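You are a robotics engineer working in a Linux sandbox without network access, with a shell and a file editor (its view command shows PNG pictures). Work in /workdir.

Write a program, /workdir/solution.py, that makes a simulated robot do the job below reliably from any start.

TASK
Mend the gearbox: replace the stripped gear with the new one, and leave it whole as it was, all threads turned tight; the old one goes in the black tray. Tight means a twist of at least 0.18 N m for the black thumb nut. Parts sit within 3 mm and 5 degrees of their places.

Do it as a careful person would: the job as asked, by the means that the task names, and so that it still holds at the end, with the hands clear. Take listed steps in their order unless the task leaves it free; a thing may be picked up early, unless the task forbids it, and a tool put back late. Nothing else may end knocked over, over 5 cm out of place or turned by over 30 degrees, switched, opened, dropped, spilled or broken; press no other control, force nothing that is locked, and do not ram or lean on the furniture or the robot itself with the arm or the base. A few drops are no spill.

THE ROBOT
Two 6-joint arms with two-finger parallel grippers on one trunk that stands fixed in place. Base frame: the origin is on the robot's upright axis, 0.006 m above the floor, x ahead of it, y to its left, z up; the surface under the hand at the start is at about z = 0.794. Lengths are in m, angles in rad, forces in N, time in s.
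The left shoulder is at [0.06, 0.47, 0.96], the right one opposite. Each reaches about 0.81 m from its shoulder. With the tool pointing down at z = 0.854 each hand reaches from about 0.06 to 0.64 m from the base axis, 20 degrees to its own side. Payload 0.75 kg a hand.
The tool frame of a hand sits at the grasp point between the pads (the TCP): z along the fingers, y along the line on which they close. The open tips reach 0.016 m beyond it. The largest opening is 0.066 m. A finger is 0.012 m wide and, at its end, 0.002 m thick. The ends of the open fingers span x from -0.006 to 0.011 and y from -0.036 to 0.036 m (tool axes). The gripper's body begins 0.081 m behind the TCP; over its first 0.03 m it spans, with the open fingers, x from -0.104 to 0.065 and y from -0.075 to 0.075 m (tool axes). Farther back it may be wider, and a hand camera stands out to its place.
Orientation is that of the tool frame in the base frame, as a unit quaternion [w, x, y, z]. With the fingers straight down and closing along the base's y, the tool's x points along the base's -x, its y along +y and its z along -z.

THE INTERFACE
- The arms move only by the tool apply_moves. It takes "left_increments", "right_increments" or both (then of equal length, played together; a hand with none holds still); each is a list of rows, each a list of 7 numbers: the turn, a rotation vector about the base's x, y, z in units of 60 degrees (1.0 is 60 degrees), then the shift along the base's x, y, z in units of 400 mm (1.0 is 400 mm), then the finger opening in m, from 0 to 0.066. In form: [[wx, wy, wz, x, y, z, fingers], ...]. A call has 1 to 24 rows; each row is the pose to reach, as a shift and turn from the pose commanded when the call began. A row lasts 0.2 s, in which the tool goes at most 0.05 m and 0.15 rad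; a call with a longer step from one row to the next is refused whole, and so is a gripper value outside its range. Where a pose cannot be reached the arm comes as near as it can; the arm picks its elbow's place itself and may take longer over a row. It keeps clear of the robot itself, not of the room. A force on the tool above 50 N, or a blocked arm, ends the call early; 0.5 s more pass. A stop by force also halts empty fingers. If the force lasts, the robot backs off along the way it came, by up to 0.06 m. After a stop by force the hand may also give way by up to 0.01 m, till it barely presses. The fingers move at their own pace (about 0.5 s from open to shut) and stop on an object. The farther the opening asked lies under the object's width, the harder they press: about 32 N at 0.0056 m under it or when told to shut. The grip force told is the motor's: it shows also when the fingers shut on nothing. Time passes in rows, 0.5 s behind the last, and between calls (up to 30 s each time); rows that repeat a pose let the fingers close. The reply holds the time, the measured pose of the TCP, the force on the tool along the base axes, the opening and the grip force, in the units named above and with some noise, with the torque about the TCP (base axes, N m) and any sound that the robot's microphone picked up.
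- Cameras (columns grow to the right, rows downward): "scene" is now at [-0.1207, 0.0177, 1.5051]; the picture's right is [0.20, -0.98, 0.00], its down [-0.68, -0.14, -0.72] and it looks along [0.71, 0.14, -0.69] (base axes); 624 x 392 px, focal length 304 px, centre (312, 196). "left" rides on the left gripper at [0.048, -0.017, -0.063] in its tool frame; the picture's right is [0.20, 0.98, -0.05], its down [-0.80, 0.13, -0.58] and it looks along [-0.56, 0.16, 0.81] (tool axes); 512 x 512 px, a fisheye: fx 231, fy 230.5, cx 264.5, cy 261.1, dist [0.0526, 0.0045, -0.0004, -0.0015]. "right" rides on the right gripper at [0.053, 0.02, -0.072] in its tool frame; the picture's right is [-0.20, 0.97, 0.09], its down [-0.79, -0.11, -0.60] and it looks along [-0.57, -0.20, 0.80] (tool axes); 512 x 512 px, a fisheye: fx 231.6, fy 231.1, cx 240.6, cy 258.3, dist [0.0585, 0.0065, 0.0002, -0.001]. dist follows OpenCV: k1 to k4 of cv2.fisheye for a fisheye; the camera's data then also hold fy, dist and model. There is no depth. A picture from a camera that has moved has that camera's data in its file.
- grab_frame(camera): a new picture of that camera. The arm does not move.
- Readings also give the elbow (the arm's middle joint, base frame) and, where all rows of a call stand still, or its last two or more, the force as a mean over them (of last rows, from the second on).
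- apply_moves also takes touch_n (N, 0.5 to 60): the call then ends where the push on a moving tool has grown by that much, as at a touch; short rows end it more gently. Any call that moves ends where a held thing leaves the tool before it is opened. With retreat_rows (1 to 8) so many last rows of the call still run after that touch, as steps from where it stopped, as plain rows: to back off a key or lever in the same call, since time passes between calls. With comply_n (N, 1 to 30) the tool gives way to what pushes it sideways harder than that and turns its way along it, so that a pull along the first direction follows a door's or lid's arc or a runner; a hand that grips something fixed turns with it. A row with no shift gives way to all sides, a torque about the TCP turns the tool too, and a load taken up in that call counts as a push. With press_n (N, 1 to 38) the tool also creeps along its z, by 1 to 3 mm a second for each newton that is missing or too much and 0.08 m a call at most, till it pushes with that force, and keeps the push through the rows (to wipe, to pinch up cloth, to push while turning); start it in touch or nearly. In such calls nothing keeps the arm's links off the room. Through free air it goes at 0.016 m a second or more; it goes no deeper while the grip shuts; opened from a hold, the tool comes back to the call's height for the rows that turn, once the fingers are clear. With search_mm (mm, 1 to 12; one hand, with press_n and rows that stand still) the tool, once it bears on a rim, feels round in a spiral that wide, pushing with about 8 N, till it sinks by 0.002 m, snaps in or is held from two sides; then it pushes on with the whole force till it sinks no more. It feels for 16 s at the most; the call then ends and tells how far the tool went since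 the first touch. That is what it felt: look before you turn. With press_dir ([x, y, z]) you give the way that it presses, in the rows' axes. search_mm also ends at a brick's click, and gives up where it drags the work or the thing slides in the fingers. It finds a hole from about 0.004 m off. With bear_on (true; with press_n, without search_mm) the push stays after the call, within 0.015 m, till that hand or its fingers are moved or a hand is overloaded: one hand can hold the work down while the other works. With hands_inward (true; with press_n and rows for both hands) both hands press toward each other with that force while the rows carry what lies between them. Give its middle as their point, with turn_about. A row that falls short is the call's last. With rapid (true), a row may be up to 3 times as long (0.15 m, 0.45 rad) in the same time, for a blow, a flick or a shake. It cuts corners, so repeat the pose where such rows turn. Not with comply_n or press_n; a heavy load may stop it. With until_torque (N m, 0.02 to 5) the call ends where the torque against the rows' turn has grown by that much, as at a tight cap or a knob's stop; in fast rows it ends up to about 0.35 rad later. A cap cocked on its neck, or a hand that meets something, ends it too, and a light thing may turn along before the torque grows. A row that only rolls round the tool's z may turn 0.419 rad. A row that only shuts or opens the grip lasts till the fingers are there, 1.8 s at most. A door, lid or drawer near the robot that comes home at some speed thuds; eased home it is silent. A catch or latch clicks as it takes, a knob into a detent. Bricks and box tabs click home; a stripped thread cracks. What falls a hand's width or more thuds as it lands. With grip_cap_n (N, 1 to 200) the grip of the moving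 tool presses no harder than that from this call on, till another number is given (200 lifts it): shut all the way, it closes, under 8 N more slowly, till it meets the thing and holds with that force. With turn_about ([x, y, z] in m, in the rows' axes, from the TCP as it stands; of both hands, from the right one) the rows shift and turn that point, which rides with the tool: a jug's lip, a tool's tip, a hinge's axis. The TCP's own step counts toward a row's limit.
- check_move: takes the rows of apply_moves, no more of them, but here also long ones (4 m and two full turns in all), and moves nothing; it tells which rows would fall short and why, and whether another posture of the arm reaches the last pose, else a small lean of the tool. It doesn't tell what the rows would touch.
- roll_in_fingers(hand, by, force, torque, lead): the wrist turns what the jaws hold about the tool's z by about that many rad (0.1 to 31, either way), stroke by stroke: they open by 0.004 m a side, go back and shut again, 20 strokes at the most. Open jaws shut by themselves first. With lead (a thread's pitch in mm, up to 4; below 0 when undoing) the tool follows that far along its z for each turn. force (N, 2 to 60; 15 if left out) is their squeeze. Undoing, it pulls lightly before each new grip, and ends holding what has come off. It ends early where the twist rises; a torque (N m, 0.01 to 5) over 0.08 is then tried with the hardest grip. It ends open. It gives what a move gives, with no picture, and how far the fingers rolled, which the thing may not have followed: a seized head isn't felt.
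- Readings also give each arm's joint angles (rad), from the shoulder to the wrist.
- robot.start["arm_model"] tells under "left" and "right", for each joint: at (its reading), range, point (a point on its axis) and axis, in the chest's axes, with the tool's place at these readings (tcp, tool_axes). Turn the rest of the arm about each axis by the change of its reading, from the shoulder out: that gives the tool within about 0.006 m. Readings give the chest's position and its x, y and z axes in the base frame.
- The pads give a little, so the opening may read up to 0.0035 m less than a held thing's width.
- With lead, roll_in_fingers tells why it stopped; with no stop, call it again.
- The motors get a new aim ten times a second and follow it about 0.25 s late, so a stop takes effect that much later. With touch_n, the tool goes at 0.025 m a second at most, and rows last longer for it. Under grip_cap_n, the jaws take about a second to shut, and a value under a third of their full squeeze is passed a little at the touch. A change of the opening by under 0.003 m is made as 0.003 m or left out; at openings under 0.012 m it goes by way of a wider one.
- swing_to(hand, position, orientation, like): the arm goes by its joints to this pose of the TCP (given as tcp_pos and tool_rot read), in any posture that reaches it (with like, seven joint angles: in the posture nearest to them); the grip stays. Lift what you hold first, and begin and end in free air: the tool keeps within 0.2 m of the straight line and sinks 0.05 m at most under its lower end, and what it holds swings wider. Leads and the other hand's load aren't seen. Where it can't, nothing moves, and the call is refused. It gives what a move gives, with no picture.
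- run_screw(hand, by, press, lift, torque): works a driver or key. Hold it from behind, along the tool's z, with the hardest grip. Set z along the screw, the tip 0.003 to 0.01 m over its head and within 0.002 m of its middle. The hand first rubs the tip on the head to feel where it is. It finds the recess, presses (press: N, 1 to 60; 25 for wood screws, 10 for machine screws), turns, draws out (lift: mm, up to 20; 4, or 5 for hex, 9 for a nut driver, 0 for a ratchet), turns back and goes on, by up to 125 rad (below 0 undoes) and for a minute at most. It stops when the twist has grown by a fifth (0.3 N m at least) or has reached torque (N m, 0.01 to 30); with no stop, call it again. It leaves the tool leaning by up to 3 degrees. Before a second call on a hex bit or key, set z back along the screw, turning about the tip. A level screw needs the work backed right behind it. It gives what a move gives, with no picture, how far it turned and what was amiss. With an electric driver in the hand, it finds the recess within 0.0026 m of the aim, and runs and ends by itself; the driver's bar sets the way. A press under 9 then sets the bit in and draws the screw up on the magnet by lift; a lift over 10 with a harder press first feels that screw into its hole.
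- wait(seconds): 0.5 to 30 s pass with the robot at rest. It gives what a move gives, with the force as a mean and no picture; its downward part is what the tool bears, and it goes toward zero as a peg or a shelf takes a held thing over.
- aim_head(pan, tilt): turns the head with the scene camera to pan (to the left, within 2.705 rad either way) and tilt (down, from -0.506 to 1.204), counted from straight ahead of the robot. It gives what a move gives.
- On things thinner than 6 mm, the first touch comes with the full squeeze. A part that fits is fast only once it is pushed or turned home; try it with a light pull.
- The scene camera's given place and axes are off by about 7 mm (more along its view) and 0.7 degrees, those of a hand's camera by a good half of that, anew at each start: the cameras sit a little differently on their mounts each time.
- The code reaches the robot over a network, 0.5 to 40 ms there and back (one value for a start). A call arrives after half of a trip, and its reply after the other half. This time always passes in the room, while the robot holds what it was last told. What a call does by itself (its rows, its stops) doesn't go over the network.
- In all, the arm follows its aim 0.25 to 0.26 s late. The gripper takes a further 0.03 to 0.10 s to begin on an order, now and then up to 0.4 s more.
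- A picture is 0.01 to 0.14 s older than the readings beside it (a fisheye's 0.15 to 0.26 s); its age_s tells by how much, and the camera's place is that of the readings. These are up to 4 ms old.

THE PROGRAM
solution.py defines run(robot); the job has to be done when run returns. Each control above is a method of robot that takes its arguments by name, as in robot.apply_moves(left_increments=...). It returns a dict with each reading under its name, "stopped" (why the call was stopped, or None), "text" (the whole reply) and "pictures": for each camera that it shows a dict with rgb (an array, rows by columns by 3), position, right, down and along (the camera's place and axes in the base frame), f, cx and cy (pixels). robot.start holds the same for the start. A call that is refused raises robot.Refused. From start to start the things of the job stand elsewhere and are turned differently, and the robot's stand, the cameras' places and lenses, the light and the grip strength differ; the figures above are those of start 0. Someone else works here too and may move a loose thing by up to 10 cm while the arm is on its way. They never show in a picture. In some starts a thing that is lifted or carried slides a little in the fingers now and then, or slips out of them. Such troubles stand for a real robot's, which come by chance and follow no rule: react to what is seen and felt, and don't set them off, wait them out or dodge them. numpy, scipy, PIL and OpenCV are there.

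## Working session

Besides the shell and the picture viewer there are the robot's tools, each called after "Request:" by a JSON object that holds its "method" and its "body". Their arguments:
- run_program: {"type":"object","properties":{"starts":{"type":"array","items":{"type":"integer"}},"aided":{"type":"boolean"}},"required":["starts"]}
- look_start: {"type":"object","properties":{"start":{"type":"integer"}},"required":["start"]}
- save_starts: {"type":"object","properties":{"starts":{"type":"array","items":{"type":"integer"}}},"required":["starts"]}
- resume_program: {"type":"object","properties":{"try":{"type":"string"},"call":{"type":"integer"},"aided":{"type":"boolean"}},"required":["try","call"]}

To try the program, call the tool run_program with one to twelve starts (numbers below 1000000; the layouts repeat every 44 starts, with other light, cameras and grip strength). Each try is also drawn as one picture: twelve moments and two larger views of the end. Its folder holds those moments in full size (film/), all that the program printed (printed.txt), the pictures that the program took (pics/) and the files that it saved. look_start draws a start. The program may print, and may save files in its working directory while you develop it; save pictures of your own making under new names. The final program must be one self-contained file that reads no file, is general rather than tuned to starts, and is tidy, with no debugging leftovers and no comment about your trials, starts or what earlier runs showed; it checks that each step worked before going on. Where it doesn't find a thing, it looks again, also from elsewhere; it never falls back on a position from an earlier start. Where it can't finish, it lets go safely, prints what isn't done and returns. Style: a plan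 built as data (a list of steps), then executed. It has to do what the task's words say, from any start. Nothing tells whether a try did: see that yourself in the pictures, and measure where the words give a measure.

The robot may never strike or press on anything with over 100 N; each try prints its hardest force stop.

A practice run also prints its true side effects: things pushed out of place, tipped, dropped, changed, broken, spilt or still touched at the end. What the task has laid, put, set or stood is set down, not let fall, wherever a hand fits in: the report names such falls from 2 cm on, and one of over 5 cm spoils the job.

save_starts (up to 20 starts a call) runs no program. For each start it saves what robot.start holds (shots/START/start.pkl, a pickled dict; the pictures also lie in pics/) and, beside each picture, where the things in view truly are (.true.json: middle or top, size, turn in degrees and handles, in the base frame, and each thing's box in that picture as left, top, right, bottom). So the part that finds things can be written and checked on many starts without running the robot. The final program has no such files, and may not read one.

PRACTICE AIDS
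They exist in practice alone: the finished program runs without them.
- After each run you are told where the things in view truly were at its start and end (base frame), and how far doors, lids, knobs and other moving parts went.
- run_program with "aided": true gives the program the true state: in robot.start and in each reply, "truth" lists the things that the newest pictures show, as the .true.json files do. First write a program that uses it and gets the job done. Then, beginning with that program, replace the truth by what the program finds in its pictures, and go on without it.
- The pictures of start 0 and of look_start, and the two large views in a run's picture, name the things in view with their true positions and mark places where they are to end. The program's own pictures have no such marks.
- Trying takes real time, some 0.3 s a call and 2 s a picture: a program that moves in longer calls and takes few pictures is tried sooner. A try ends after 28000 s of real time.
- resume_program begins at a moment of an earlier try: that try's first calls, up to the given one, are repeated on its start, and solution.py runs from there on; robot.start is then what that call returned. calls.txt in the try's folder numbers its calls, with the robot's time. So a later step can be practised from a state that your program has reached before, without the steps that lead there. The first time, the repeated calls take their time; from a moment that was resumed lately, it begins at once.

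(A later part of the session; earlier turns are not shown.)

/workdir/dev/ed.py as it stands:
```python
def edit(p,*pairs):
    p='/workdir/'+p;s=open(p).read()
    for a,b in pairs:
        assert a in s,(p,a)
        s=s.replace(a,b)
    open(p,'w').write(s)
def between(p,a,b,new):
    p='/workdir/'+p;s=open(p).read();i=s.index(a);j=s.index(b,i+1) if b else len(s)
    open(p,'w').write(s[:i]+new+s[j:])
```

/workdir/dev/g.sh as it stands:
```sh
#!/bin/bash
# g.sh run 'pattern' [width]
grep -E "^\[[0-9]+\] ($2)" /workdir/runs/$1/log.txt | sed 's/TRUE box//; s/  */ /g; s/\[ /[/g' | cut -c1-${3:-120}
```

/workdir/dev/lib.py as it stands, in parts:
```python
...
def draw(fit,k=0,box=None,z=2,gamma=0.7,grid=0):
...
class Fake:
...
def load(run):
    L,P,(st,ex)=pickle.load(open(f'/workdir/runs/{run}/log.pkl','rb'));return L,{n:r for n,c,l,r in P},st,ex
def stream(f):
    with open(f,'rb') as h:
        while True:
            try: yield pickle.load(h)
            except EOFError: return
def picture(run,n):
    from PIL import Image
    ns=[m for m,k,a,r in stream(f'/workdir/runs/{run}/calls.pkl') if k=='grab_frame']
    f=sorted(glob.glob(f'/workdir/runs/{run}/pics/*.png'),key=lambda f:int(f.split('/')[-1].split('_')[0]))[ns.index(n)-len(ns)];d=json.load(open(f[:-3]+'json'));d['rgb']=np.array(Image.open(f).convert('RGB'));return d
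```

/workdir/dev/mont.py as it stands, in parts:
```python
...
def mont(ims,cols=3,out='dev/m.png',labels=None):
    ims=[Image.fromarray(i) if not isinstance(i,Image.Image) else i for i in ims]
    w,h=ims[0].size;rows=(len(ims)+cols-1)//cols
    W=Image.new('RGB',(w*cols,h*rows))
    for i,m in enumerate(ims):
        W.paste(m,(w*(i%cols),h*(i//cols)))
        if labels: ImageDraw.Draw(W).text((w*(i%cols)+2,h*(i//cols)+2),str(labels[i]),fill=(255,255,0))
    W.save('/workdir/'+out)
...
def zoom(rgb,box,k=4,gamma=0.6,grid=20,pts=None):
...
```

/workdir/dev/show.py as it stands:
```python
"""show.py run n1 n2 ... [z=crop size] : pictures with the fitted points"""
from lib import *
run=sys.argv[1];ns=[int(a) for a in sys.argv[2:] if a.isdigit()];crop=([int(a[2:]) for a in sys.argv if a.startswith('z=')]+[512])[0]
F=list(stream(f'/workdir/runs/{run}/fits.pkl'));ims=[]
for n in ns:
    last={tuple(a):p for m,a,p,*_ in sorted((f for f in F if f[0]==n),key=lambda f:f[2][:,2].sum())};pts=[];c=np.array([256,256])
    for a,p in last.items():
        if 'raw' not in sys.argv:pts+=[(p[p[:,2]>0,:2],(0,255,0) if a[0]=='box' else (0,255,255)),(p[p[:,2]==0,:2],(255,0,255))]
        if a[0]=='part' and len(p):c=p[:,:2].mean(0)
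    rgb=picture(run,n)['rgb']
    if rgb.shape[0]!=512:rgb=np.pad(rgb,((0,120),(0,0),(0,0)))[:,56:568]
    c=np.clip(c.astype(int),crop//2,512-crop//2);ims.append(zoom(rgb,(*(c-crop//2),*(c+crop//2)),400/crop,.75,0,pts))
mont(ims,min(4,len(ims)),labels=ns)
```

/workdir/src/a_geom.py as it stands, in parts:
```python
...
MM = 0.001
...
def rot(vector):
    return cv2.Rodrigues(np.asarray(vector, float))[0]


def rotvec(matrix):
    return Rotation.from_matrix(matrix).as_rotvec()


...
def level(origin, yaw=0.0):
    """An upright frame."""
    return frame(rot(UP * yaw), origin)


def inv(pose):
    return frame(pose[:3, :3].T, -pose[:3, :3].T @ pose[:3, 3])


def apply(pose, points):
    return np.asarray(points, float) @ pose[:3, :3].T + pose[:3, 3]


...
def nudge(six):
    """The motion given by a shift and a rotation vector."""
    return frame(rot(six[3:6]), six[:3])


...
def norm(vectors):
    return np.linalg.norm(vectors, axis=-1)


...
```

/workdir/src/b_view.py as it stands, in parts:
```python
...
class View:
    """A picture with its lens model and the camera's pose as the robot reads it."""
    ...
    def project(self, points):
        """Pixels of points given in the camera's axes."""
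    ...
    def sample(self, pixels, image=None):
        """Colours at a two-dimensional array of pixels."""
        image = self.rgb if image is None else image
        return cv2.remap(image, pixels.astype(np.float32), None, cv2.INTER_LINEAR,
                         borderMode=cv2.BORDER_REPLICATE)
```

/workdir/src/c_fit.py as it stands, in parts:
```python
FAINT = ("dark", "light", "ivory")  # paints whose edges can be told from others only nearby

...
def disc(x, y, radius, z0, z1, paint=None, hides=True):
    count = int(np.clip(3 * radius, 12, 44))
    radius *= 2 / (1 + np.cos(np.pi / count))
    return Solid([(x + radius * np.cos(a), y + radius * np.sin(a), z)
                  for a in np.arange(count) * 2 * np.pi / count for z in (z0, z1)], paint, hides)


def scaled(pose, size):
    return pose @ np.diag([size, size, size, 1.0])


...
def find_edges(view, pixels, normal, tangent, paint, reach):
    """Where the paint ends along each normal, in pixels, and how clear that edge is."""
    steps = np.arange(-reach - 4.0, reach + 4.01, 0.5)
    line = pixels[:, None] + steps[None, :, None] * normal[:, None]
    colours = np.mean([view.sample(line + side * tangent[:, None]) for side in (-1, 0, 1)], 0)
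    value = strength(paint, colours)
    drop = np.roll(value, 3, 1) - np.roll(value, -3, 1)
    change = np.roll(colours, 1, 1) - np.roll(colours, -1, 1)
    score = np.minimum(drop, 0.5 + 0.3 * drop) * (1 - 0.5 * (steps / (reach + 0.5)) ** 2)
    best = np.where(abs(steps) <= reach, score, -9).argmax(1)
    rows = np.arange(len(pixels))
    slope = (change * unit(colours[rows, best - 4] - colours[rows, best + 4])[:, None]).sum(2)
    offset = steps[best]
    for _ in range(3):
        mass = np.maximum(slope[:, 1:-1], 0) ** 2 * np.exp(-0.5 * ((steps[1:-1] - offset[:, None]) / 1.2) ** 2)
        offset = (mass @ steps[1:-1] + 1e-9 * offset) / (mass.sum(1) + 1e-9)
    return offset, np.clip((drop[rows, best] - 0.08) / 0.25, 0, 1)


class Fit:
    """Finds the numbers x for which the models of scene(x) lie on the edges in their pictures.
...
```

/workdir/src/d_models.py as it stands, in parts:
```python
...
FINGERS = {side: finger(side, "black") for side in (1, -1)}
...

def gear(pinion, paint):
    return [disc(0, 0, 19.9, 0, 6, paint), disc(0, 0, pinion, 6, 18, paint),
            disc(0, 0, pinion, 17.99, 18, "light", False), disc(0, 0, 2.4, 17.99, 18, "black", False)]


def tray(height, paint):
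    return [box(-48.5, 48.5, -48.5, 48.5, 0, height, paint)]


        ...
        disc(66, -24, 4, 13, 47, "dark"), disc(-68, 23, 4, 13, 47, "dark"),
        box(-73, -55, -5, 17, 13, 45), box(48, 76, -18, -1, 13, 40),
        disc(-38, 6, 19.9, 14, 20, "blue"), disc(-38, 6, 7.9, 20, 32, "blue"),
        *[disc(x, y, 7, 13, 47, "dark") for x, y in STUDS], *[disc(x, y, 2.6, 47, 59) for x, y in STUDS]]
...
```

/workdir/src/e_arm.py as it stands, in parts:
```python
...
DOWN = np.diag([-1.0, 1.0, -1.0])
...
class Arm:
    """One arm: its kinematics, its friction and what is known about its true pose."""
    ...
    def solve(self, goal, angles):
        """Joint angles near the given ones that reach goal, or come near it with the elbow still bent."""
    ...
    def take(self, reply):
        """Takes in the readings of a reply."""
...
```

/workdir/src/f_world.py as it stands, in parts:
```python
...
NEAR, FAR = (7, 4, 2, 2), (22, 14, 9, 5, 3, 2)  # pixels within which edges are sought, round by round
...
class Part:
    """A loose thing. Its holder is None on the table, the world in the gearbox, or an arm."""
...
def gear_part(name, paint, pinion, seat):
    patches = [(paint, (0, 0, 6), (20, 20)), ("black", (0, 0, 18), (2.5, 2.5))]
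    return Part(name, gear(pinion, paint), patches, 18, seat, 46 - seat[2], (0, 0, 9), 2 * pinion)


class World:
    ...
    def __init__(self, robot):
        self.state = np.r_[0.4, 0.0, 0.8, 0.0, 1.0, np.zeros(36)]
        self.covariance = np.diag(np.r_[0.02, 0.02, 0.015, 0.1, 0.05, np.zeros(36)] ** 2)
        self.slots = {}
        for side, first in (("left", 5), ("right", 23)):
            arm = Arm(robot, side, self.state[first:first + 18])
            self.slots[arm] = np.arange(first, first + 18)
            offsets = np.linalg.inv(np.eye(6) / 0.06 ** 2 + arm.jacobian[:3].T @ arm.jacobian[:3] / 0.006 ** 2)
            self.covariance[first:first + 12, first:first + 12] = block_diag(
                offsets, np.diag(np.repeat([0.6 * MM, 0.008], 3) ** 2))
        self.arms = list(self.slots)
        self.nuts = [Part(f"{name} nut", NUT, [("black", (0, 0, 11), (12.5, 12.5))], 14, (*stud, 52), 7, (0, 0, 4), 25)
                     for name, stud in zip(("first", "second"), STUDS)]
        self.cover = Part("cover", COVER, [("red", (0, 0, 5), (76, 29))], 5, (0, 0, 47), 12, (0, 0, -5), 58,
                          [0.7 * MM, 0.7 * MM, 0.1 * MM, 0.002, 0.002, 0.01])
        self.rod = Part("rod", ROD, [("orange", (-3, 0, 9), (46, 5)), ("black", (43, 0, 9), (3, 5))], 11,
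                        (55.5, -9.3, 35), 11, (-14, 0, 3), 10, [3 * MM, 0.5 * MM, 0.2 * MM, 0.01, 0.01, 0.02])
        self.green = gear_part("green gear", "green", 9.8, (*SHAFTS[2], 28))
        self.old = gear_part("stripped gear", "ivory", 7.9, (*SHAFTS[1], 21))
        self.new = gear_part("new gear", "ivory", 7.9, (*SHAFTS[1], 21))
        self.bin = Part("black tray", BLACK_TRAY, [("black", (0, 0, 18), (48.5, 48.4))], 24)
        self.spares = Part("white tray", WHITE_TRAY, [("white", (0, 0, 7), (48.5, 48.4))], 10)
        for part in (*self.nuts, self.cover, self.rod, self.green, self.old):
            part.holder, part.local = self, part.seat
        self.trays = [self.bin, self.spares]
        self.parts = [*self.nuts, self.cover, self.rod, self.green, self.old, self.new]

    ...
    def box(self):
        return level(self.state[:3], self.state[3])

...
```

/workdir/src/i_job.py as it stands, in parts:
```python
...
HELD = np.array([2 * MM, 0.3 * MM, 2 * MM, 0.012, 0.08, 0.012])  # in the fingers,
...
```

View /workdir/dev/m.png

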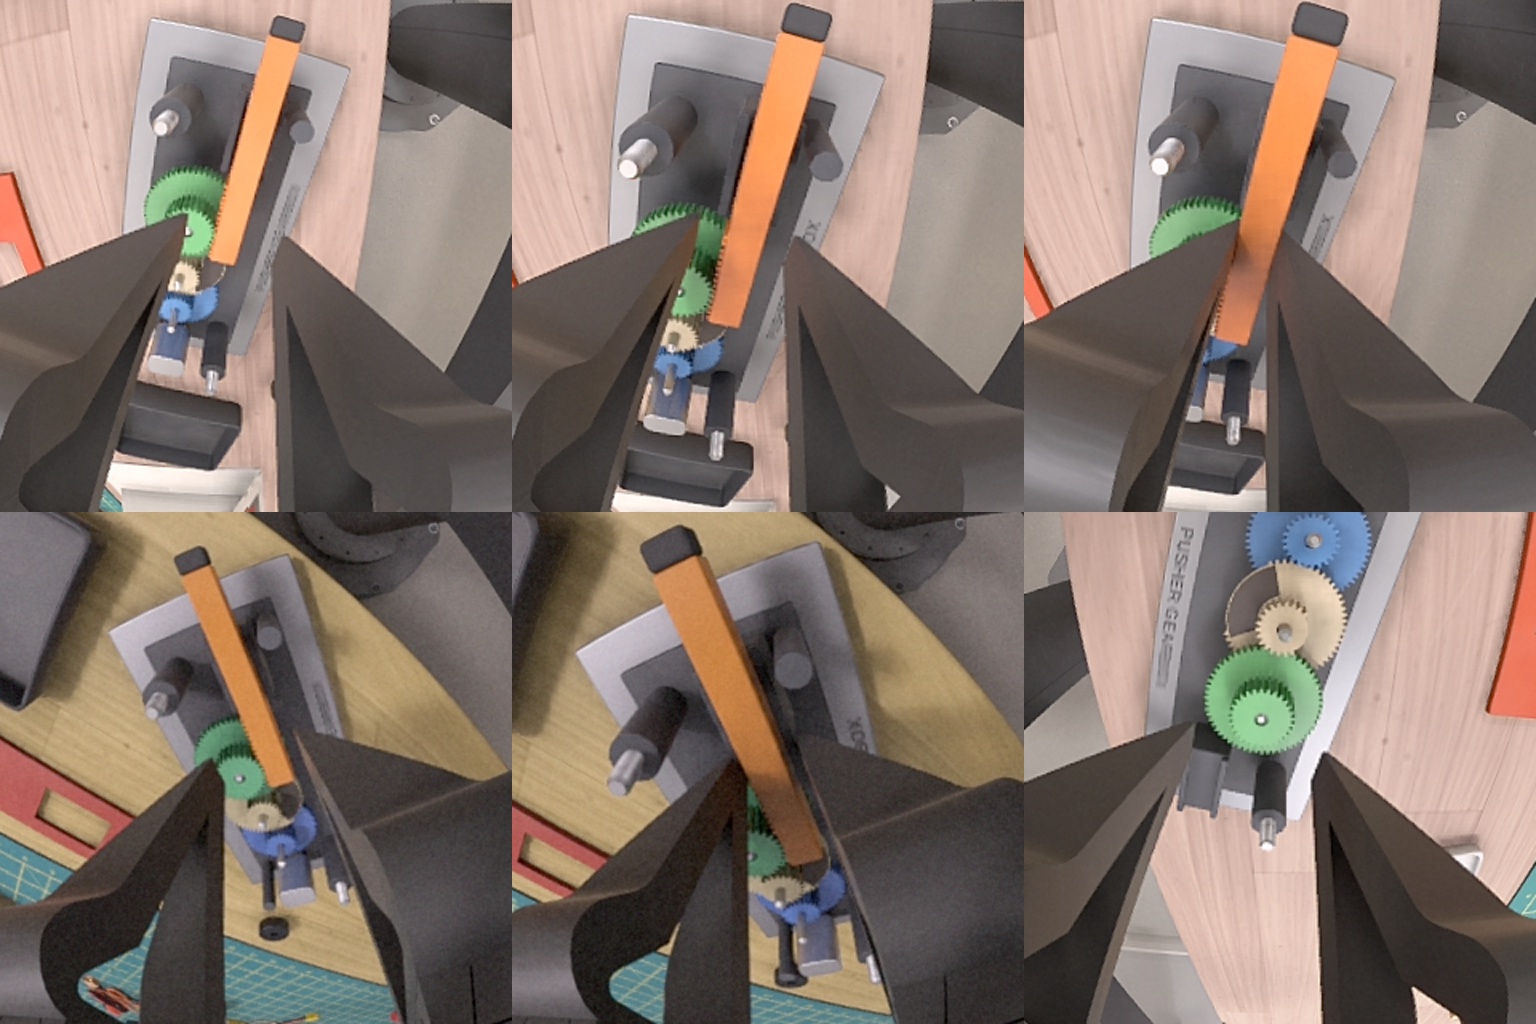

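```bash
cd /workdir/dev; cat > ortho.py <<'E'
"""helpers: poses of the gearbox in the camera for pictures of a run"""
from lib import *
def boxposes(run):
    out={}
    for m,a,p,poses in stream(f'/workdir/runs/{run}/fits.pkl'):
        if a[0]=='box' and len(p)>60 and p[:,2].mean()>.6: out[m]=poses[0]
    return out
def partposes(run,name):
    out={}
    for m,a,p,poses in stream(f'/workdir/runs/{run}/fits.pkl'):
        if a[0]=='part' and a[1]==name and (m not in out or p[:,2].mean()>out[m][1]): out[m]=(poses[0],p[:,2].mean(),poses)
    return out
def wire(x0,x1,y0,y1,z0,z1,n=25):
    t=np.linspace(0,1,n);P=[]
    for y in (y0,y1):
        for z in (z0,z1):P+=[(x0+(x1-x0)*s,y,z) for s in t]
    for x in (x0,x1):
        for z in (z0,z1):P+=[(x,y0+(y1-y0)*s,z) for s in t[::2]]
        for y in (y0,y1):P+=[(x,y,z0+(z1-z0)*s) for s in t]
    return np.array(P)*MM
def crops(run,items,centre,pts,crop=130,gamma=.5):
    ims=[]
    for n,pose in items:
        v=View(picture(run,n));c=np.clip(v.project(apply(pose,np.array([centre])*MM))[0].astype(int),crop//2,512-crop//2)
        ims.append(zoom(picture(run,n)['rgb'],(*(c-crop//2),*(c+crop//2)),400/crop,gamma,0,[(v.project(apply(pose,p)),col) for p,col in pts]))
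    return ims
E
cat > tmp.py <<'E'
from ortho import *
B=boxposes('016_start21');print([(n,(inv(B[n]/[.96,.96,.96,1])[:3,3]*1000).round().astype(int).tolist()) for n in B if n>300])
E
python3 tmp.py
```

```text
[(306, [-236, -125, 121]), (314, [-232, -126, 107]), (320, [-35, -1, 146]), (326, [-35, -1, 129]), (331, [-35, -2, 113]), (334, [-35, -2, 136]), (353, [-62, -2, 137]), (358, [-61, -1, 122]), (363, [-62, -1, 105]), (366, [-62, -1, 135]), (412, [192, -6, 114]), (419, [119, -37, 111]), (444, [-75, -3, 156]), (449, [-75, -1, 124]), (466, [-76, -2, 96]), (471, [-76, -1, 114]), (500, [-35, 0, 158]), (509, [-35, 1, 135]), (530, [-38, -1, 116]), (535, [-36, -1, 137]), (543, [-36, -1, 134]), (547, [-37, -1, 136]), (554, [-38, -1, 129]), (560, [-37, -2, 137]), (574, [-38, -1, 116]), (581, [-37, -1, 135]), (594, [-37, -1, 116])]
```

```bash
cd /workdir/dev; cat > tmp.py <<'E'
from ortho import *
B=boxposes('016_start21');C=boxposes('016_start35')
pts=[(wire(42,72,-17.7,-1,13,42,9),(255,0,0))]
ims=crops('016_start21',[(n,B[n]) for n in (314,320,353,412,419,444)],(57,-9,30),pts,110)
ims+=crops('016_start21',[(292,B[292])],(57,-9,30),pts,130)+crops('016_start35',[(n,C[n]) for n in (335,)],(57,-9,30),pts,130)
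mont(ims,4)
E
python3 tmp.py && echo ok
```

```text
ok
```

View /workdir/dev/m.png

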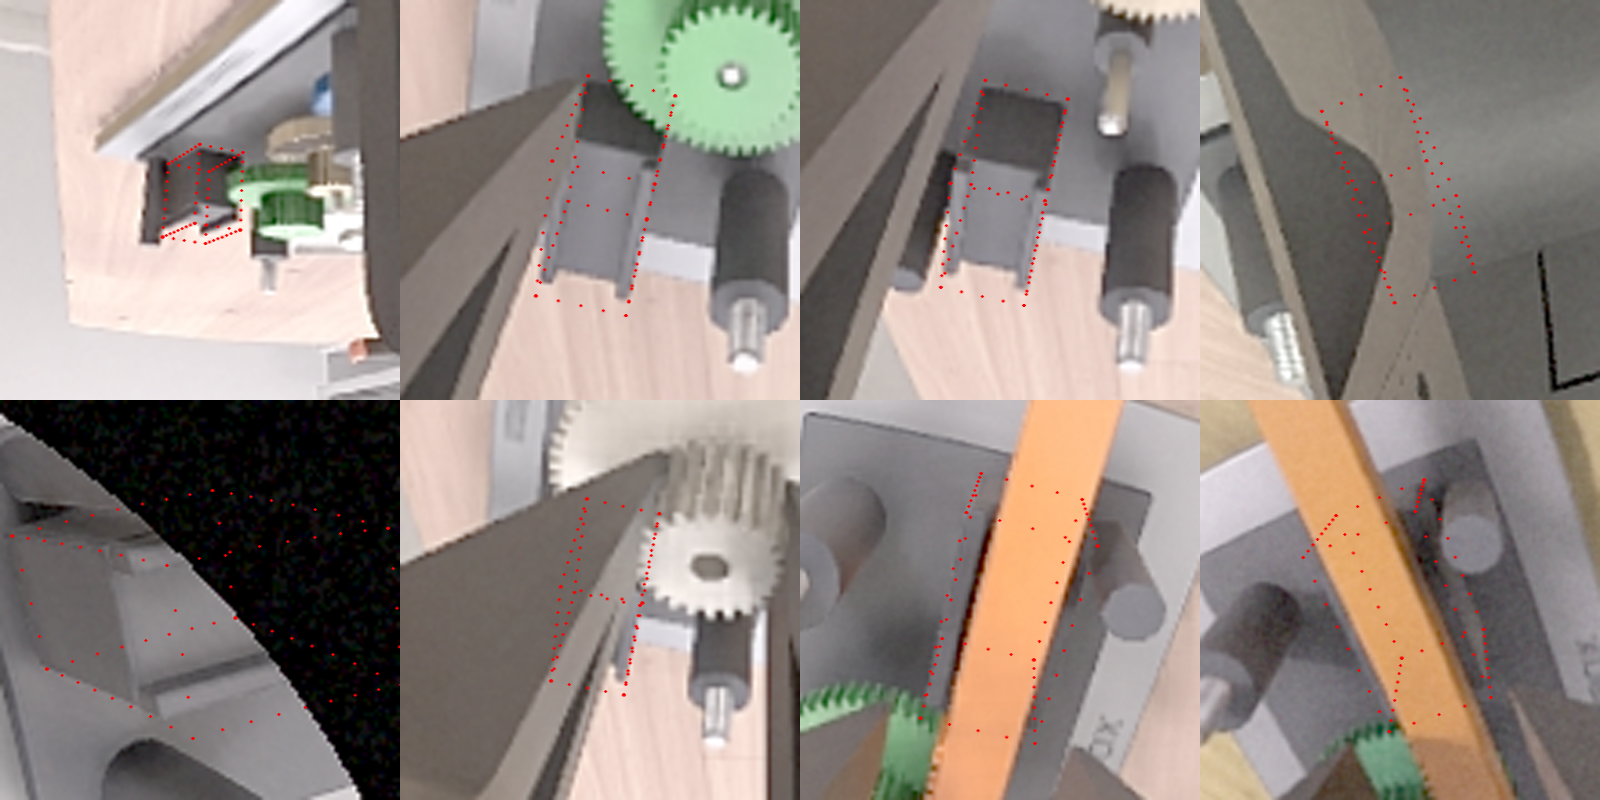

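```bash
cd /workdir/dev; python3 show.py 016_start21 339 371 412 444 449 466 509 530 z=150 && echo ok; cd ..; dev/g.sh 016_start21 'hold|seen|down|blocked|entered' 90 | awk -F'[][]' '$2>360 && $2<545' | cut -c1-80
```

```text
ok
[363] hold 0.0131 [1.8 0. 22.8] [-4.2 41.6 0. ] True [0.367, 0.092, 0.82] -104.0
[366] hold 0.0131 [1.4 -0. 23.8] [-12.9 4.8 0.3] True [0.367, 0.092, 0.82] -104.
[371] hold 0.0131 [1.8 0.1 23.2] [-4.1 5.3 0. ] False [0.367, 0.092, 0.82] -104.
[397] hold 0.0129 [4.3 -0.5 21.8] [2.3 -82.6 -0. ] False [0.367, 0.092, 0.82] -1
[400] hold 0.0129 [4.6 -0.4 21.2] [1.6 -87.9 0.1] False [0.367, 0.092, 0.82] -10
[405] hold 0.0131 [4.5 -0.3 20.3] [3.9 -113.2 0.2] False [0.367, 0.092, 0.82] -1
[436] hold 0.0131 [-0.1 0.2 27.7] [-5.7 104.2 0.6] True [0.367, 0.092, 0.82] -10
[439] hold 0.0131 [-1.1 0.2 28.6] [-9.6 83.6 0.5] True [0.367, 0.092, 0.82] -104
[444] hold 0.0131 [4.5 -0.5 23.8] [-9.1 191.8 0.4] True [0.367, 0.092, 0.82] -10
[449] hold 0.0131 [4.5 -0.5 23.8] [-7.2 192.7 0.7] True [0.367, 0.092, 0.82] -10
[460] blocked 22.495385246245725 [0.6 -0.1 -22.5 -12.4 -7. 0.6]
[461] entered 19.095438047743496 [0.5 -0.4 -19.1 -16.7 -10.7 2.1]
[464] down -0.5149152292569514 [0.3 -1. 0.5 2.6 -4.6 -5.4]
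[466] hold 0.0131 [4.2 -0.4 23.7] [-6.2 179.5 0.6] True [0.367, 0.092, 0.82] -10
[466] seen 0.016651270766554482 [0.5 -0.6 0. 17.1 -5.7 -4.1]
[492] hold 0.0168 [1.5 -0. 24. ] [9.7 0.1 0. ] False [0.367, 0.092, 0.82] -104.0
[495] hold 0.0168 [1.5 -0.1 24.1] [7.6 -1.3 -0. ] False [0.367, 0.092, 0.82] -10
[500] hold 0.0168 [1.8 -0.1 25.1] [4.7 0.9 0. ] True [0.367, 0.092, 0.82] -104.0
[509] hold 0.0168 [1.9 -0. 25. ] [2.2 16.8 -0. ] True [0.367, 0.092, 0.82] -104.
[523] blocked 17.651552604353917 [-0.6 -0.4 -17.6 -19.4 -5.5 1.9]
[524] entered 12.940324881996478 [-0.3 -0.9 -12.9 -25.2 -11.8 2.6]
[526] down 1.391814981810291 [-0.4 -1.4 -1.4 0.9 0.9 -0.9]
[530] hold 0.0168 [2. 0. 25.1] [1.9 15.2 -0. ] True [0.367, 0.092, 0.82] -104.0 
[530] seen 1.6156484332061627 [-0. -1.3 -1.6 3.9 -2.2 -0.6]
[535] hold 0.0168 [1.9 0.1 25.3] [8.5 18. -0.1] True [0.367, 0.092, 0.82] -104.0
[540] blocked 20.873824643044436 [-0.2 0.1 -20.9 -1.1 3.2 -1.4]
[541] entered 18.76727241454801 [0.6 0.3 -18.8 -6.3 -1.5 2.8]
[543] hold 0.0168 [1.9 0. 25.2] [3. 20.6 -0. ] True [0.367, 0.092, 0.82] -104.0 
[543] seen 18.769964268402937 [0.7 0.3 -18.8 -11. -4.5 4.5]
```

View /workdir/dev/m.png

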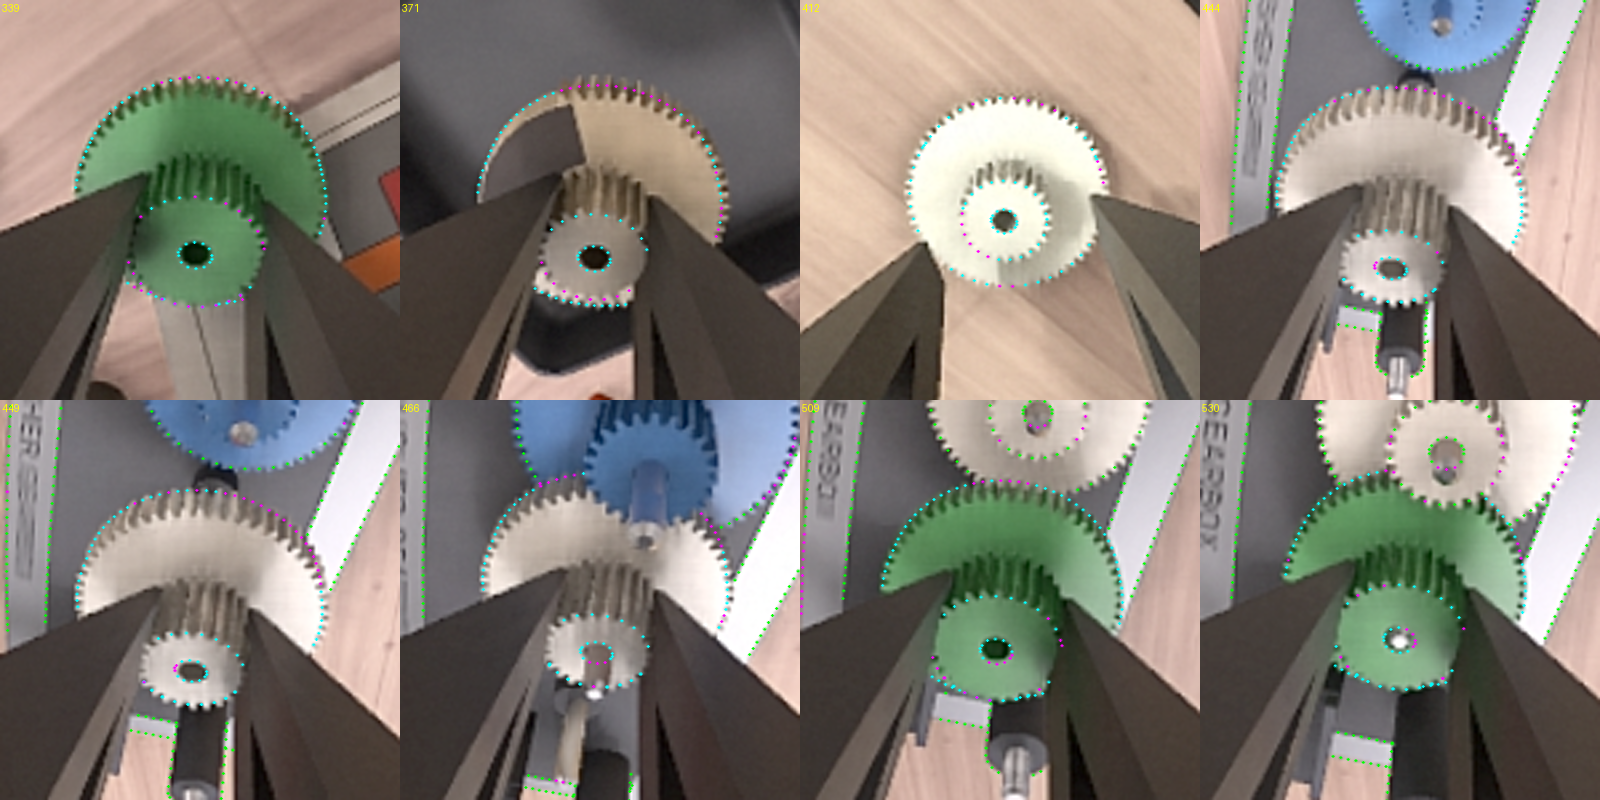

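```bash
cd /workdir/dev
python3 - <<'E'
from ed import *
edit('src/c_fit.py',
('''FAINT = ("dark", "light", "ivory")''','''FAINT = ("dark", "toothed")'''),
('''    colours = np.mean([view.sample(line + side * tangent[:, None]) for side in (-1, 0, 1)], 0)
''','''    along, blur = (3, 2.0) if paint == "toothed" else (1, 1.2)
    colours = np.mean([view.sample(line + side * tangent[:, None]) for side in range(-along, along + 1)], 0)
'''),
('''offset[:, None]) / 1.2) ** 2)''','''offset[:, None]) / blur) ** 2)'''))
E
cat > gearcal.py <<'E'
from ortho import *
run='016_start21';B=boxposes(run)
def model(pin,paint):
    return [disc(0,0,19.2,5.99,6,'toothed',False),disc(0,0,pin,17.99,18,'toothed',False),disc(0,0,2.4,17.99,18,'black',False),disc(0,0,19.2,0,5.9,paint)],[disc(0,0,pin+.6,6,17.5)]
for name,pin,paint,seat,ns in (('green gear',9.6,'green',(18,6,28),(320,326,331,530,574,594)),('stripped gear',7.2,None,(-10,6,21),(353,358,363)),('new gear',7.2,None,(-10,6,21),(466,471))):
    P=partposes(run,name)
    for n in ns:
        v=View(picture(run,n));pose=B[n]@level(np.array(seat)*MM);marks,hid=model(pin,paint);fing=[(FINGERS[1],P[n][2][-2]),(FINGERS[-1],P[n][2][-1])]
        out=[]
        for s in marks:
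            if not s.paint: continue
            def scene(x): return [(v,[([s],pose@level((x[0],x[1],0))@np.diag([1+x[2],1+x[2],1,1])),(hid,pose@level((0,0,0))) if s.radius>.015 else ([],pose),*fing],1)]
            f=Fit(scene,[MM,MM,.1],(4,3,2,2));out+=[f'{f.count:3d} {f.share:.2f} {f.x[0]*1e3:5.2f} {f.x[1]*1e3:5.2f} r{(1+f.x[2])*np.hypot(*s.ends[0,0,:2])*1e3:5.2f} |']
        print(name[:5],n,*out)
E
python3 gearcal.py
```

```text
green 320  46 0.80  0.23 -0.03 r19.86 |  30 0.73 -0.74 -0.02 r 9.29 |  14 0.70  0.09  0.04 r 2.42 |  50 0.82  0.68  0.21 r19.84 |
green 326  45 0.82  0.39 -0.11 r19.76 |  30 0.47  0.71  0.08 r10.29 |  14 0.70  0.20  0.10 r 2.39 |  45 0.80  0.07  0.35 r20.16 |
green 331  51 0.73 -0.76 -0.20 r19.39 |  21 0.90 -0.21  0.11 r10.05 |  14 0.55 -0.17 -0.11 r 2.39 |  53 0.77 -0.27  0.09 r20.44 |
green 530  56 0.82  0.20 -0.39 r19.80 |  21 0.86  0.10 -0.37 r 9.98 |  14 0.45 -0.11 -0.19 r 2.51 |  52 0.71 -0.12 -0.20 r20.31 |
green 574  56 0.80  0.15 -0.41 r19.83 |  20 0.85  0.02 -0.23 r10.04 |  14 0.45 -0.10 -0.18 r 2.50 |  52 0.79 -0.13 -0.25 r20.30 |
green 594  56 0.84  0.06 -0.37 r19.77 |  20 0.85  0.14 -0.37 r 9.96 |  14 0.60 -0.10 -0.33 r 2.43 |  52 0.73 -0.24 -0.11 r20.27 |
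strip 353  46 0.89 -0.01 -0.27 r19.90 |  23 0.52 -0.97 -0.57 r 7.35 |  14 0.70  0.21 -0.22 r 2.47 |
strip 358  43 0.77  0.06 -0.24 r19.82 |  23 0.61 -0.99 -0.60 r 7.20 |  14 0.65  0.02 -0.36 r 2.38 |
strip 363  62 0.71 -0.05 -0.14 r19.75 |  15 0.60  1.09 -0.10 r 8.34 |  14 0.50  0.17  0.14 r 2.42 |
new g 466  52 0.75 -0.21 -0.52 r19.91 |  17 0.80 -0.17 -0.52 r 7.74 |  14 0.55 -0.10 -0.42 r 2.40 |
new g 471  46 0.93 -0.20 -0.37 r19.97 |  23 0.70  0.33 -0.52 r 8.19 |  14 0.55 -0.19 -0.21 r 2.38 |
```

```bash
cd /workdir/dev; python3 - <<'E'
from ed import *
between('src/d_models.py','def gear(','def tray(','''def gear(pinion, paint=None):
    """A wheel under a pinion. Their top faces and the bore are marks that hide nothing."""
    return [disc(0, 0, 20.3, 0, 6, paint), disc(0, 0, pinion + 0.4, 6, 18, paint),
            disc(0, 0, 19.85, 5.99, 6, "toothed", False), disc(0, 0, pinion, 17.99, 18, "toothed", False),
            disc(0, 0, 2.4, 17.99, 18, "black", False)]


''')
edit('src/d_models.py',('box(48, 76, -18, -1, 13, 40)','box(41, 71, -17.3, -1.2, 13, 35)'),('disc(-38, 6, 19.9, 14, 20, "blue"), disc(-38, 6, 7.9, 20, 32, "blue")','disc(-38, 6, 20.3, 14, 20, "blue"), disc(-38, 6, 8.3, 20, 32, "blue")'),
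 ('        disc(-38, 6, 20.3','        box(41, 71, -17.3, -15.3, 35, 39), box(41, 71, -3.2, -1.2, 35, 39),\n        disc(-38, 6, 20.3'))
edit('src/f_world.py',('Part(name, gear(pinion, paint), patches','Part(name, gear(pinion, None if paint == "ivory" else paint), patches'),('"green", 9.8,','"green", 9.95,'))
E
cat > gearcal2.py <<'E'
from ortho import *
run='016_start21';ims=[]
for name,pin,paint,ns in (('green gear',9.95,'green',(331,334,339,492,495,500,509,530)),('stripped gear',7.9,None,(363,366,371)),('new gear',7.9,None,(397,400,405,436,439,444,449,466))):
    P=partposes(run,name)
    for n in ns:
        v=View(picture(run,n));pose=P[n][0];fing=[(FINGERS[1],P[n][2][-2]),(FINGERS[-1],P[n][2][-1])];G=gear(pin,paint)
        tool=(fing[0][1]+fing[1][1])/2;k=norm(pose[:3,0]);loc=inv(tool)@scaled(pose,1/k)
        loc[:3,:3]=DOWN@rot((0,.2*(n in(436,439,444,449,466)),0));loc[1,3]=0
        f=Fit(lambda x:[(v,[(G,scaled(tool@loc@nudge(x),k)),*fing],1)],HELD*[1,1,1,1,1,1e-2],NEAR);l=loc@nudge(f.x)
        print(name[:5],n,f.count,round(f.share,2),l[:3,3]*1e3,rotvec(DOWN@l[:3,:3])*1e3)
        if n in (339,371,397,400,405,436,439,444):ims.append(draw(f,0,150,400/150))
mont(ims,4)
E
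python3 gearcal2.py
```

```text
green 331 157 0.75 [ 3.09  0.1  23.24] [ 0.23 15.86 -0.  ]
green 334 156 0.85 [ 2.94  0.11 23.52] [-2.37 19.48 -0.  ]
green 339 154 0.77 [ 3.05  0.06 23.67] [-5.38 28.75 -0.  ]
green 492 157 0.87 [ 0.29  0.18 25.95] [ 4.71 -0.1   0.  ]
green 495 159 0.84 [ 0.25  0.17 25.99] [ 1.92 -3.11  0.  ]
green 500 159 0.75 [ 0.72 -0.02 26.57] [4.23 3.26 0.  ]
green 509 157 0.81 [ 0.78  0.05 26.73] [ 3.71 18.06 -0.  ]
green 530 155 0.72 [ 0.8   0.14 26.86] [ 4.69 24.19  0.  ]
strip 363 95 0.65 [ 2.7  -0.05 22.37] [-7.12 12.95 -0.  ]
strip 366 93 0.7 [ 2.73 -0.22 22.4 ] [-5.76  3.52 -0.  ]
strip 371 94 0.79 [ 2.86  0.16 22.09] [ 5.8   4.92 -0.  ]
new g 397 88 0.68 [ 5.65 -0.03 19.53] [   2.71 -100.62    0.  ]
new g 400 86 0.81 [ 5.59 -0.12 20.24] [  2.71 -88.55   0.  ]
new g 405 86 0.74 [ 6.14  0.02 20.68] [  4.62 -28.77  -0.  ]
new g 436 84 0.94 [ 4.11  0.07 24.71] [ -2.15 202.78   0.22]
new g 439 83 0.9 [ 4.03  0.06 24.71] [ -2.3  199.77   0.23]
new g 444 82 0.96 [ 4.39 -0.28 24.02] [-13.09 209.13   1.31]
new g 449 81 0.94 [ 4.4  -0.31 23.94] [ -9.36 205.61   0.94]
new g 466 83 0.81 [ 4.71 -0.21 23.65] [ -8.47 215.57   0.85]
```

View /workdir/dev/m.png

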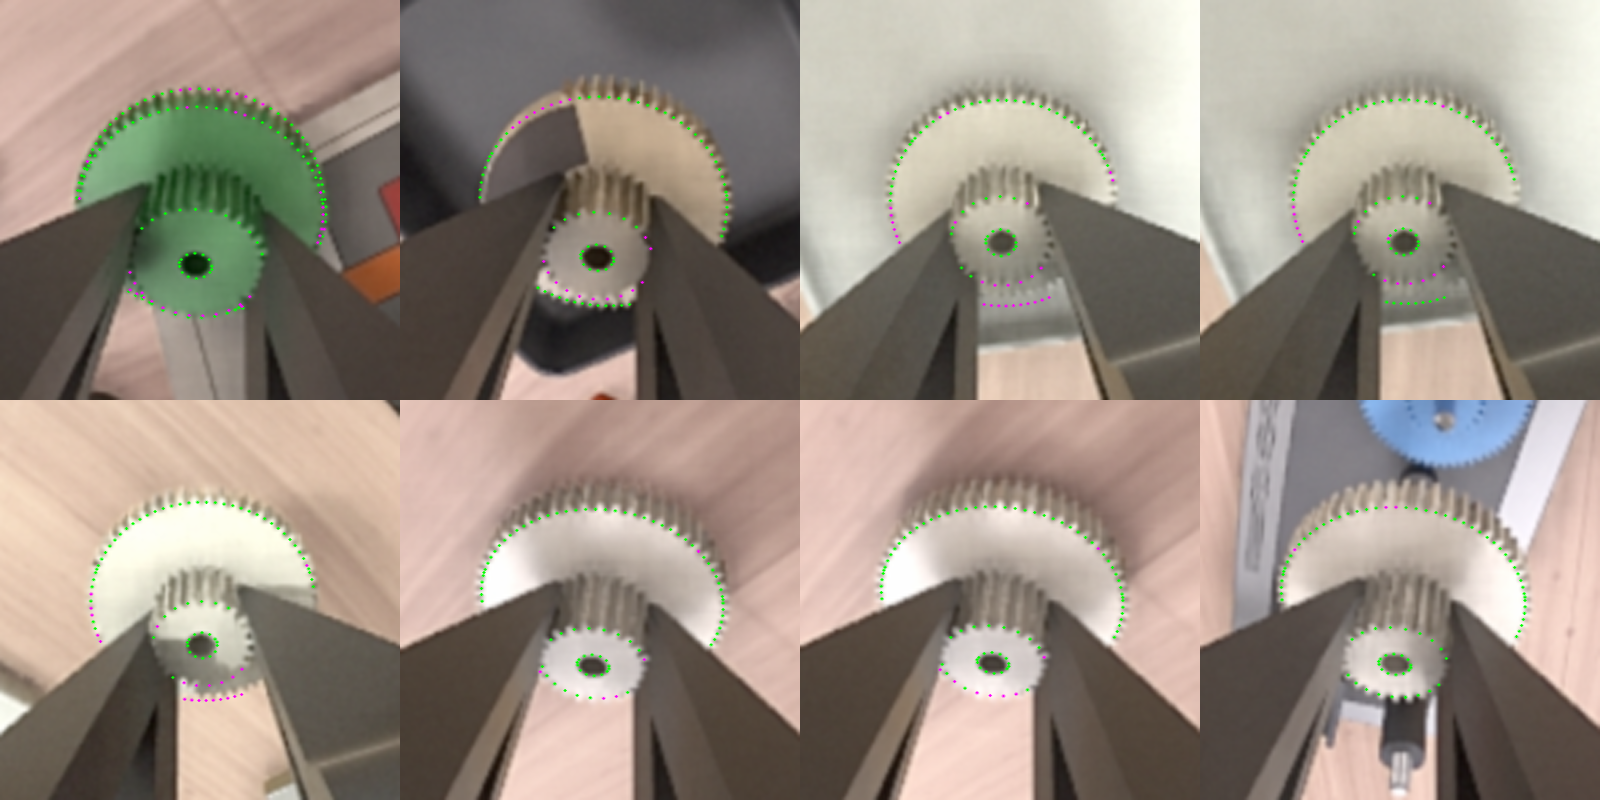

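```bash
cd /workdir; dev/g.sh 016_start21 'trim|land|reach' 100 | awk -F'[][]' '($2>444 && $2<466)||($2>500&&$2<528)' | cut -c1-90
```

```text
[445] reach [1.7 -2.8 1.6 -6.1 -1.8 3.9] [-2. 20. -2.9 4. -2.1 -0.3]
[446] reach [1. -1.4 2.6 -1.7 -3.8 -3.3] [1.8 19.3 -9. 1.8 4. 3.7]
[447] reach [-0.2 0. 0.9 1.9 -0.7 -2.9] [2.5 9.8 -9. -4. 4. 2.6]
[447] trim [-0.2 0.1 -0. ] [2.5 9.8 -9. -4. 4. 2.6]
[449] trim [0.4 -0.8 -0. ] [2.5 10. -9. -4. 3.9 2.6]
[450] trim [-2.1 1.6 -0. ] [1.7 10.4 -3.5 3.8 5.2 2.6]
[451] trim [0.5 0.1 -0. ] [1.2 10.3 -2.6 2.3 -2.4 -0.4]
[452] trim [-1. 1. -0.] [0.1 10. -2.7 2.4 6.6 0.6]
[453] trim [1.4 -0.9 -0. ] [0.2 10.3 -2.6 1.5 -7.8 -0.4]
[454] trim [-1.8 2. -0. ] [-0. 10.4 -1.4 1.4 10.7 -0.4]
[455] trim [0.2 -0.6 0. ] [-0.4 10.4 -1.6 2.3 -2.5 -0.4]
[456] trim [-0.1 -0.3 0. ] [0.2 10.3 -1.8 0.2 -0.4 0.6]
[457] land -3.7156762181043135 [-0.3 21.3 -1.4 0. -2.6 0.6]
[458] land -2.214015801213831 [-0.5 24.1 -0.9 -2.1 -1.8 0.6]
[459] land -1.1040970958575702 [-0.2 27. -1.3 -2. -2.4 0.6]
[460] land -0.09994336322638464 [-0.2 28.8 -1.2 -2. -2.3 0.6]
[463] land -3.399103820317384 [-0.9 23.8 4.5 1.5 4.6 -2.7]
[464] land -0.019652255584645673 [0.5 28.9 4.4 -2.4 4.6 -2.7]
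[501] reach [1.7 -1.6 2.2 -8.6 -4.6 4.7] [-2.4 18.6 3.6 3.3 -4. 4. ]
[502] reach [-0.2 0.7 2.9 -0.1 2.1 1.6] [-2.5 -3.2 -9. 4. 3.4 3.8]
[503] reach [-0.4 0.9 2.6 3. -0.4 -0.5] [-2.1 -20. -9. 1.7 4. 4. ]
[504] reach [-0.6 0.2 2.7 0.3 0.1 -0.1] [0.8 -20. -9. -3.8 4. 4. ]
[505] reach [0.4 -0.4 2.3 -5.4 -1.9 -0.7] [1.6 -20. -8.9 -2.1 3.1 1.8]
[506] reach [1.4 0.2 2.1 -3.7 -6.7 -2.1] [-2.5 -20. -7.4 -0.8 -2.3 -4. ]
[506] trim [1.6 0.1 -0. ] [-2.5 -20. -7.4 -0.8 -2.3 -4. ]
[507] trim [-0.7 1.2 0. ] [-2.3 -20.1 -7.4 -1. 5.7 6. ]
[509] trim [-0.5 0.3 0. ] [-1.7 -20.4 -7. -2.8 5.2 6. ]
[510] trim [-0.2 -0.8 0. ] [-0.8 -20. -7.2 -2.4 -1.8 3. ]
[511] trim [-0.8 1.1 0. ] [-1. -19.7 -7.4 0.3 6.6 5. ]
[512] trim [1.2 -0.4 0. ] [-1. -19.9 -6.9 -2.7 -5.2 6. ]
[513] trim [0.2 -0.8 0. ] [-0.3 -20.3 -6.8 0.2 -3.4 6. ]
[514] trim [-0.9 0.6 0. ] [-0.3 -19.7 -5. 1.8 2.4 3. ]
[515] trim [-0.6 0.8 0. ] [-0.6 -19.7 -5.1 0.5 4.4 6. ]
[516] trim [0.9 0. 0. ] [0.3 -19.5 -4.9 -5.2 -2.7 6. ]
[517] trim [-0.8 0.2 0. ] [0.3 -19.8 -4.8 2.5 2.7 5. ]
[518] trim [1.5 0.6 0. ] [0.1 -19.8 -4.7 -6.9 -2. 5. ]
[519] trim [-1.3 0. 0. ] [0. -20.3 -4.5 4.8 3.1 3. ]
[520] trim [1.1 0.3 0. ] [-0.2 -19.7 -5.2 -4.6 -1.1 3. ]
[522] land -3.1065371438041556 [0.5 23.4 -4.2 2.4 -3.4 3. ]
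[523] land -0.10022905779960567 [0.6 29.3 -4.3 2.4 -3.5 3. ]
[526] land -0.1106259568934842 [-0.3 33.4 1.2 0.7 6.4 2.4]
```

```bash
cd /workdir/dev; cat > tmp.py <<'E'
from lib import *
st=pickle.load(open('/workdir/runs/016_start21/ck1.pkl','rb'))['start'];A={s:Arm(Fake(st),s,np.zeros(18)) for s in('left','right')}
a=A['left'];prev=None;cum=np.zeros(6)
for n,k,arg,r in stream('/workdir/runs/016_start21/calls.pkl'):
    if k=='grab_frame':continue
    J=a.jacobian;a.take(r)
    if 448<n<457 or 506<n<521:
        if 'left_increments' in arg:
            row=np.array(arg['left_increments'][-1]);dq=np.linalg.solve(J,np.r_[row[3:6]*.4,row[:3]*np.radians(60)])
            row=np.array(arg['left_increments'][0]);d0=np.linalg.solve(J,np.r_[row[3:6]*.4,row[:3]*np.radians(60)])
            print(n,'away',(d0*1e3)[3:].round(0),'cmd',(dq*1e3)[2:].round(1),'moved',((a.angles-prev)*1e3).round(1))
    prev=a.angles
E
python3 tmp.py
```

```text
450 away [-19. -32.  -0.] cmd [ 0.   6.1 -7.4 -0.2] moved [ 0.8 -0.4 -5.6 -1.8 -8.8 -0. ]
451 away [  0. -17.  -0.] cmd [ 0.  -0.1  8.3  0. ] moved [ 0.5  0.1 -0.8  1.6 14.3  3. ]
452 away [-29. -25.  -0.] cmd [-0.  -4.5 -1.   0. ] moved [ 1.1  0.3  0.1 -4.6 -8.  -1. ]
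453 away [  0. -20.  -0.] cmd [ 0.  -0.   4.3  0. ] moved [-0.1 -0.3 -0.1  1.  14.   1. ]
454 away [  0. -30.  -0.] cmd [-0.   0.  -5.1 -0. ] moved [  0.3  -0.1  -1.2   0.1 -18.1   0. ]
455 away [-29. -16.  -0.] cmd [-0.  -4.   8.1  0.1] moved [ 0.4  0.1  0.2 -4.9 14.2 -0. ]
456 away [-23. -26.  -0.] cmd [-0.   1.4 -1.6 -0. ] moved [-0.7  0.1  0.2  1.8 -1.9 -1. ]
507 away [-30. -26.   1.] cmd [-0.1 -5.3 -2.   0.2] moved [ -0.2   0.1  -0.1  -5.1 -10.1 -10. ]
510 away [  0. -23.  -0.] cmd [ 0.  -0.   1.7  0. ] moved [-0.8 -0.3  0.2 -0.3  4.3  3. ]
511 away [-19. -25.   0.] cmd [ 0.   5.6 -1.4 -0.3] moved [ 0.2 -0.3  0.2  2.8 -8.7 -2. ]
512 away [  0. -20.  -0.] cmd [ 0.  -0.   4.3  0. ] moved [-0.   0.2 -0.5  3.  11.5 -1. ]
513 away [-25. -27.   1.] cmd [-0.  -0.3 -3.2 -0. ] moved [-0.7  0.4 -0.1 -3.3 -1.3  0. ]
514 away [-24. -26.   1.] cmd [-0.   1.3 -2.1 -0.1] moved [-0.  -0.6 -1.8 -0.  -5.5  3. ]
515 away [-24. -21.   1.] cmd [ 0.   1.1  3.1 -0. ] moved [ 0.3 -0.   0.1  1.1  0.1 -3. ]
516 away [  0. -21.  -0.] cmd [ 0.  -0.   2.9  0. ] moved [-0.9 -0.2 -0.2  5.7  6.9  0. ]
517 away [-23. -26.   0.] cmd [-0.   1.7 -1.8 -0.1] moved [ 0.1  0.3 -0.1 -6.  -5.2  1. ]
518 away [-24. -22.   1.] cmd [ 0.   1.5  2.  -0.1] moved [ 0.2  0.  -0.   9.1  5.   0. ]
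519 away [-30. -25.   1.] cmd [-0.1 -5.1 -1.5  0.2] moved [  0.1   0.5  -0.2 -12.   -5.4   2. ]
520 away [-22. -22.   1.] cmd [ 0.   3.2  2.5 -0.1] moved [ 0.2 -0.6  0.7  9.1  4.8 -0. ]
```

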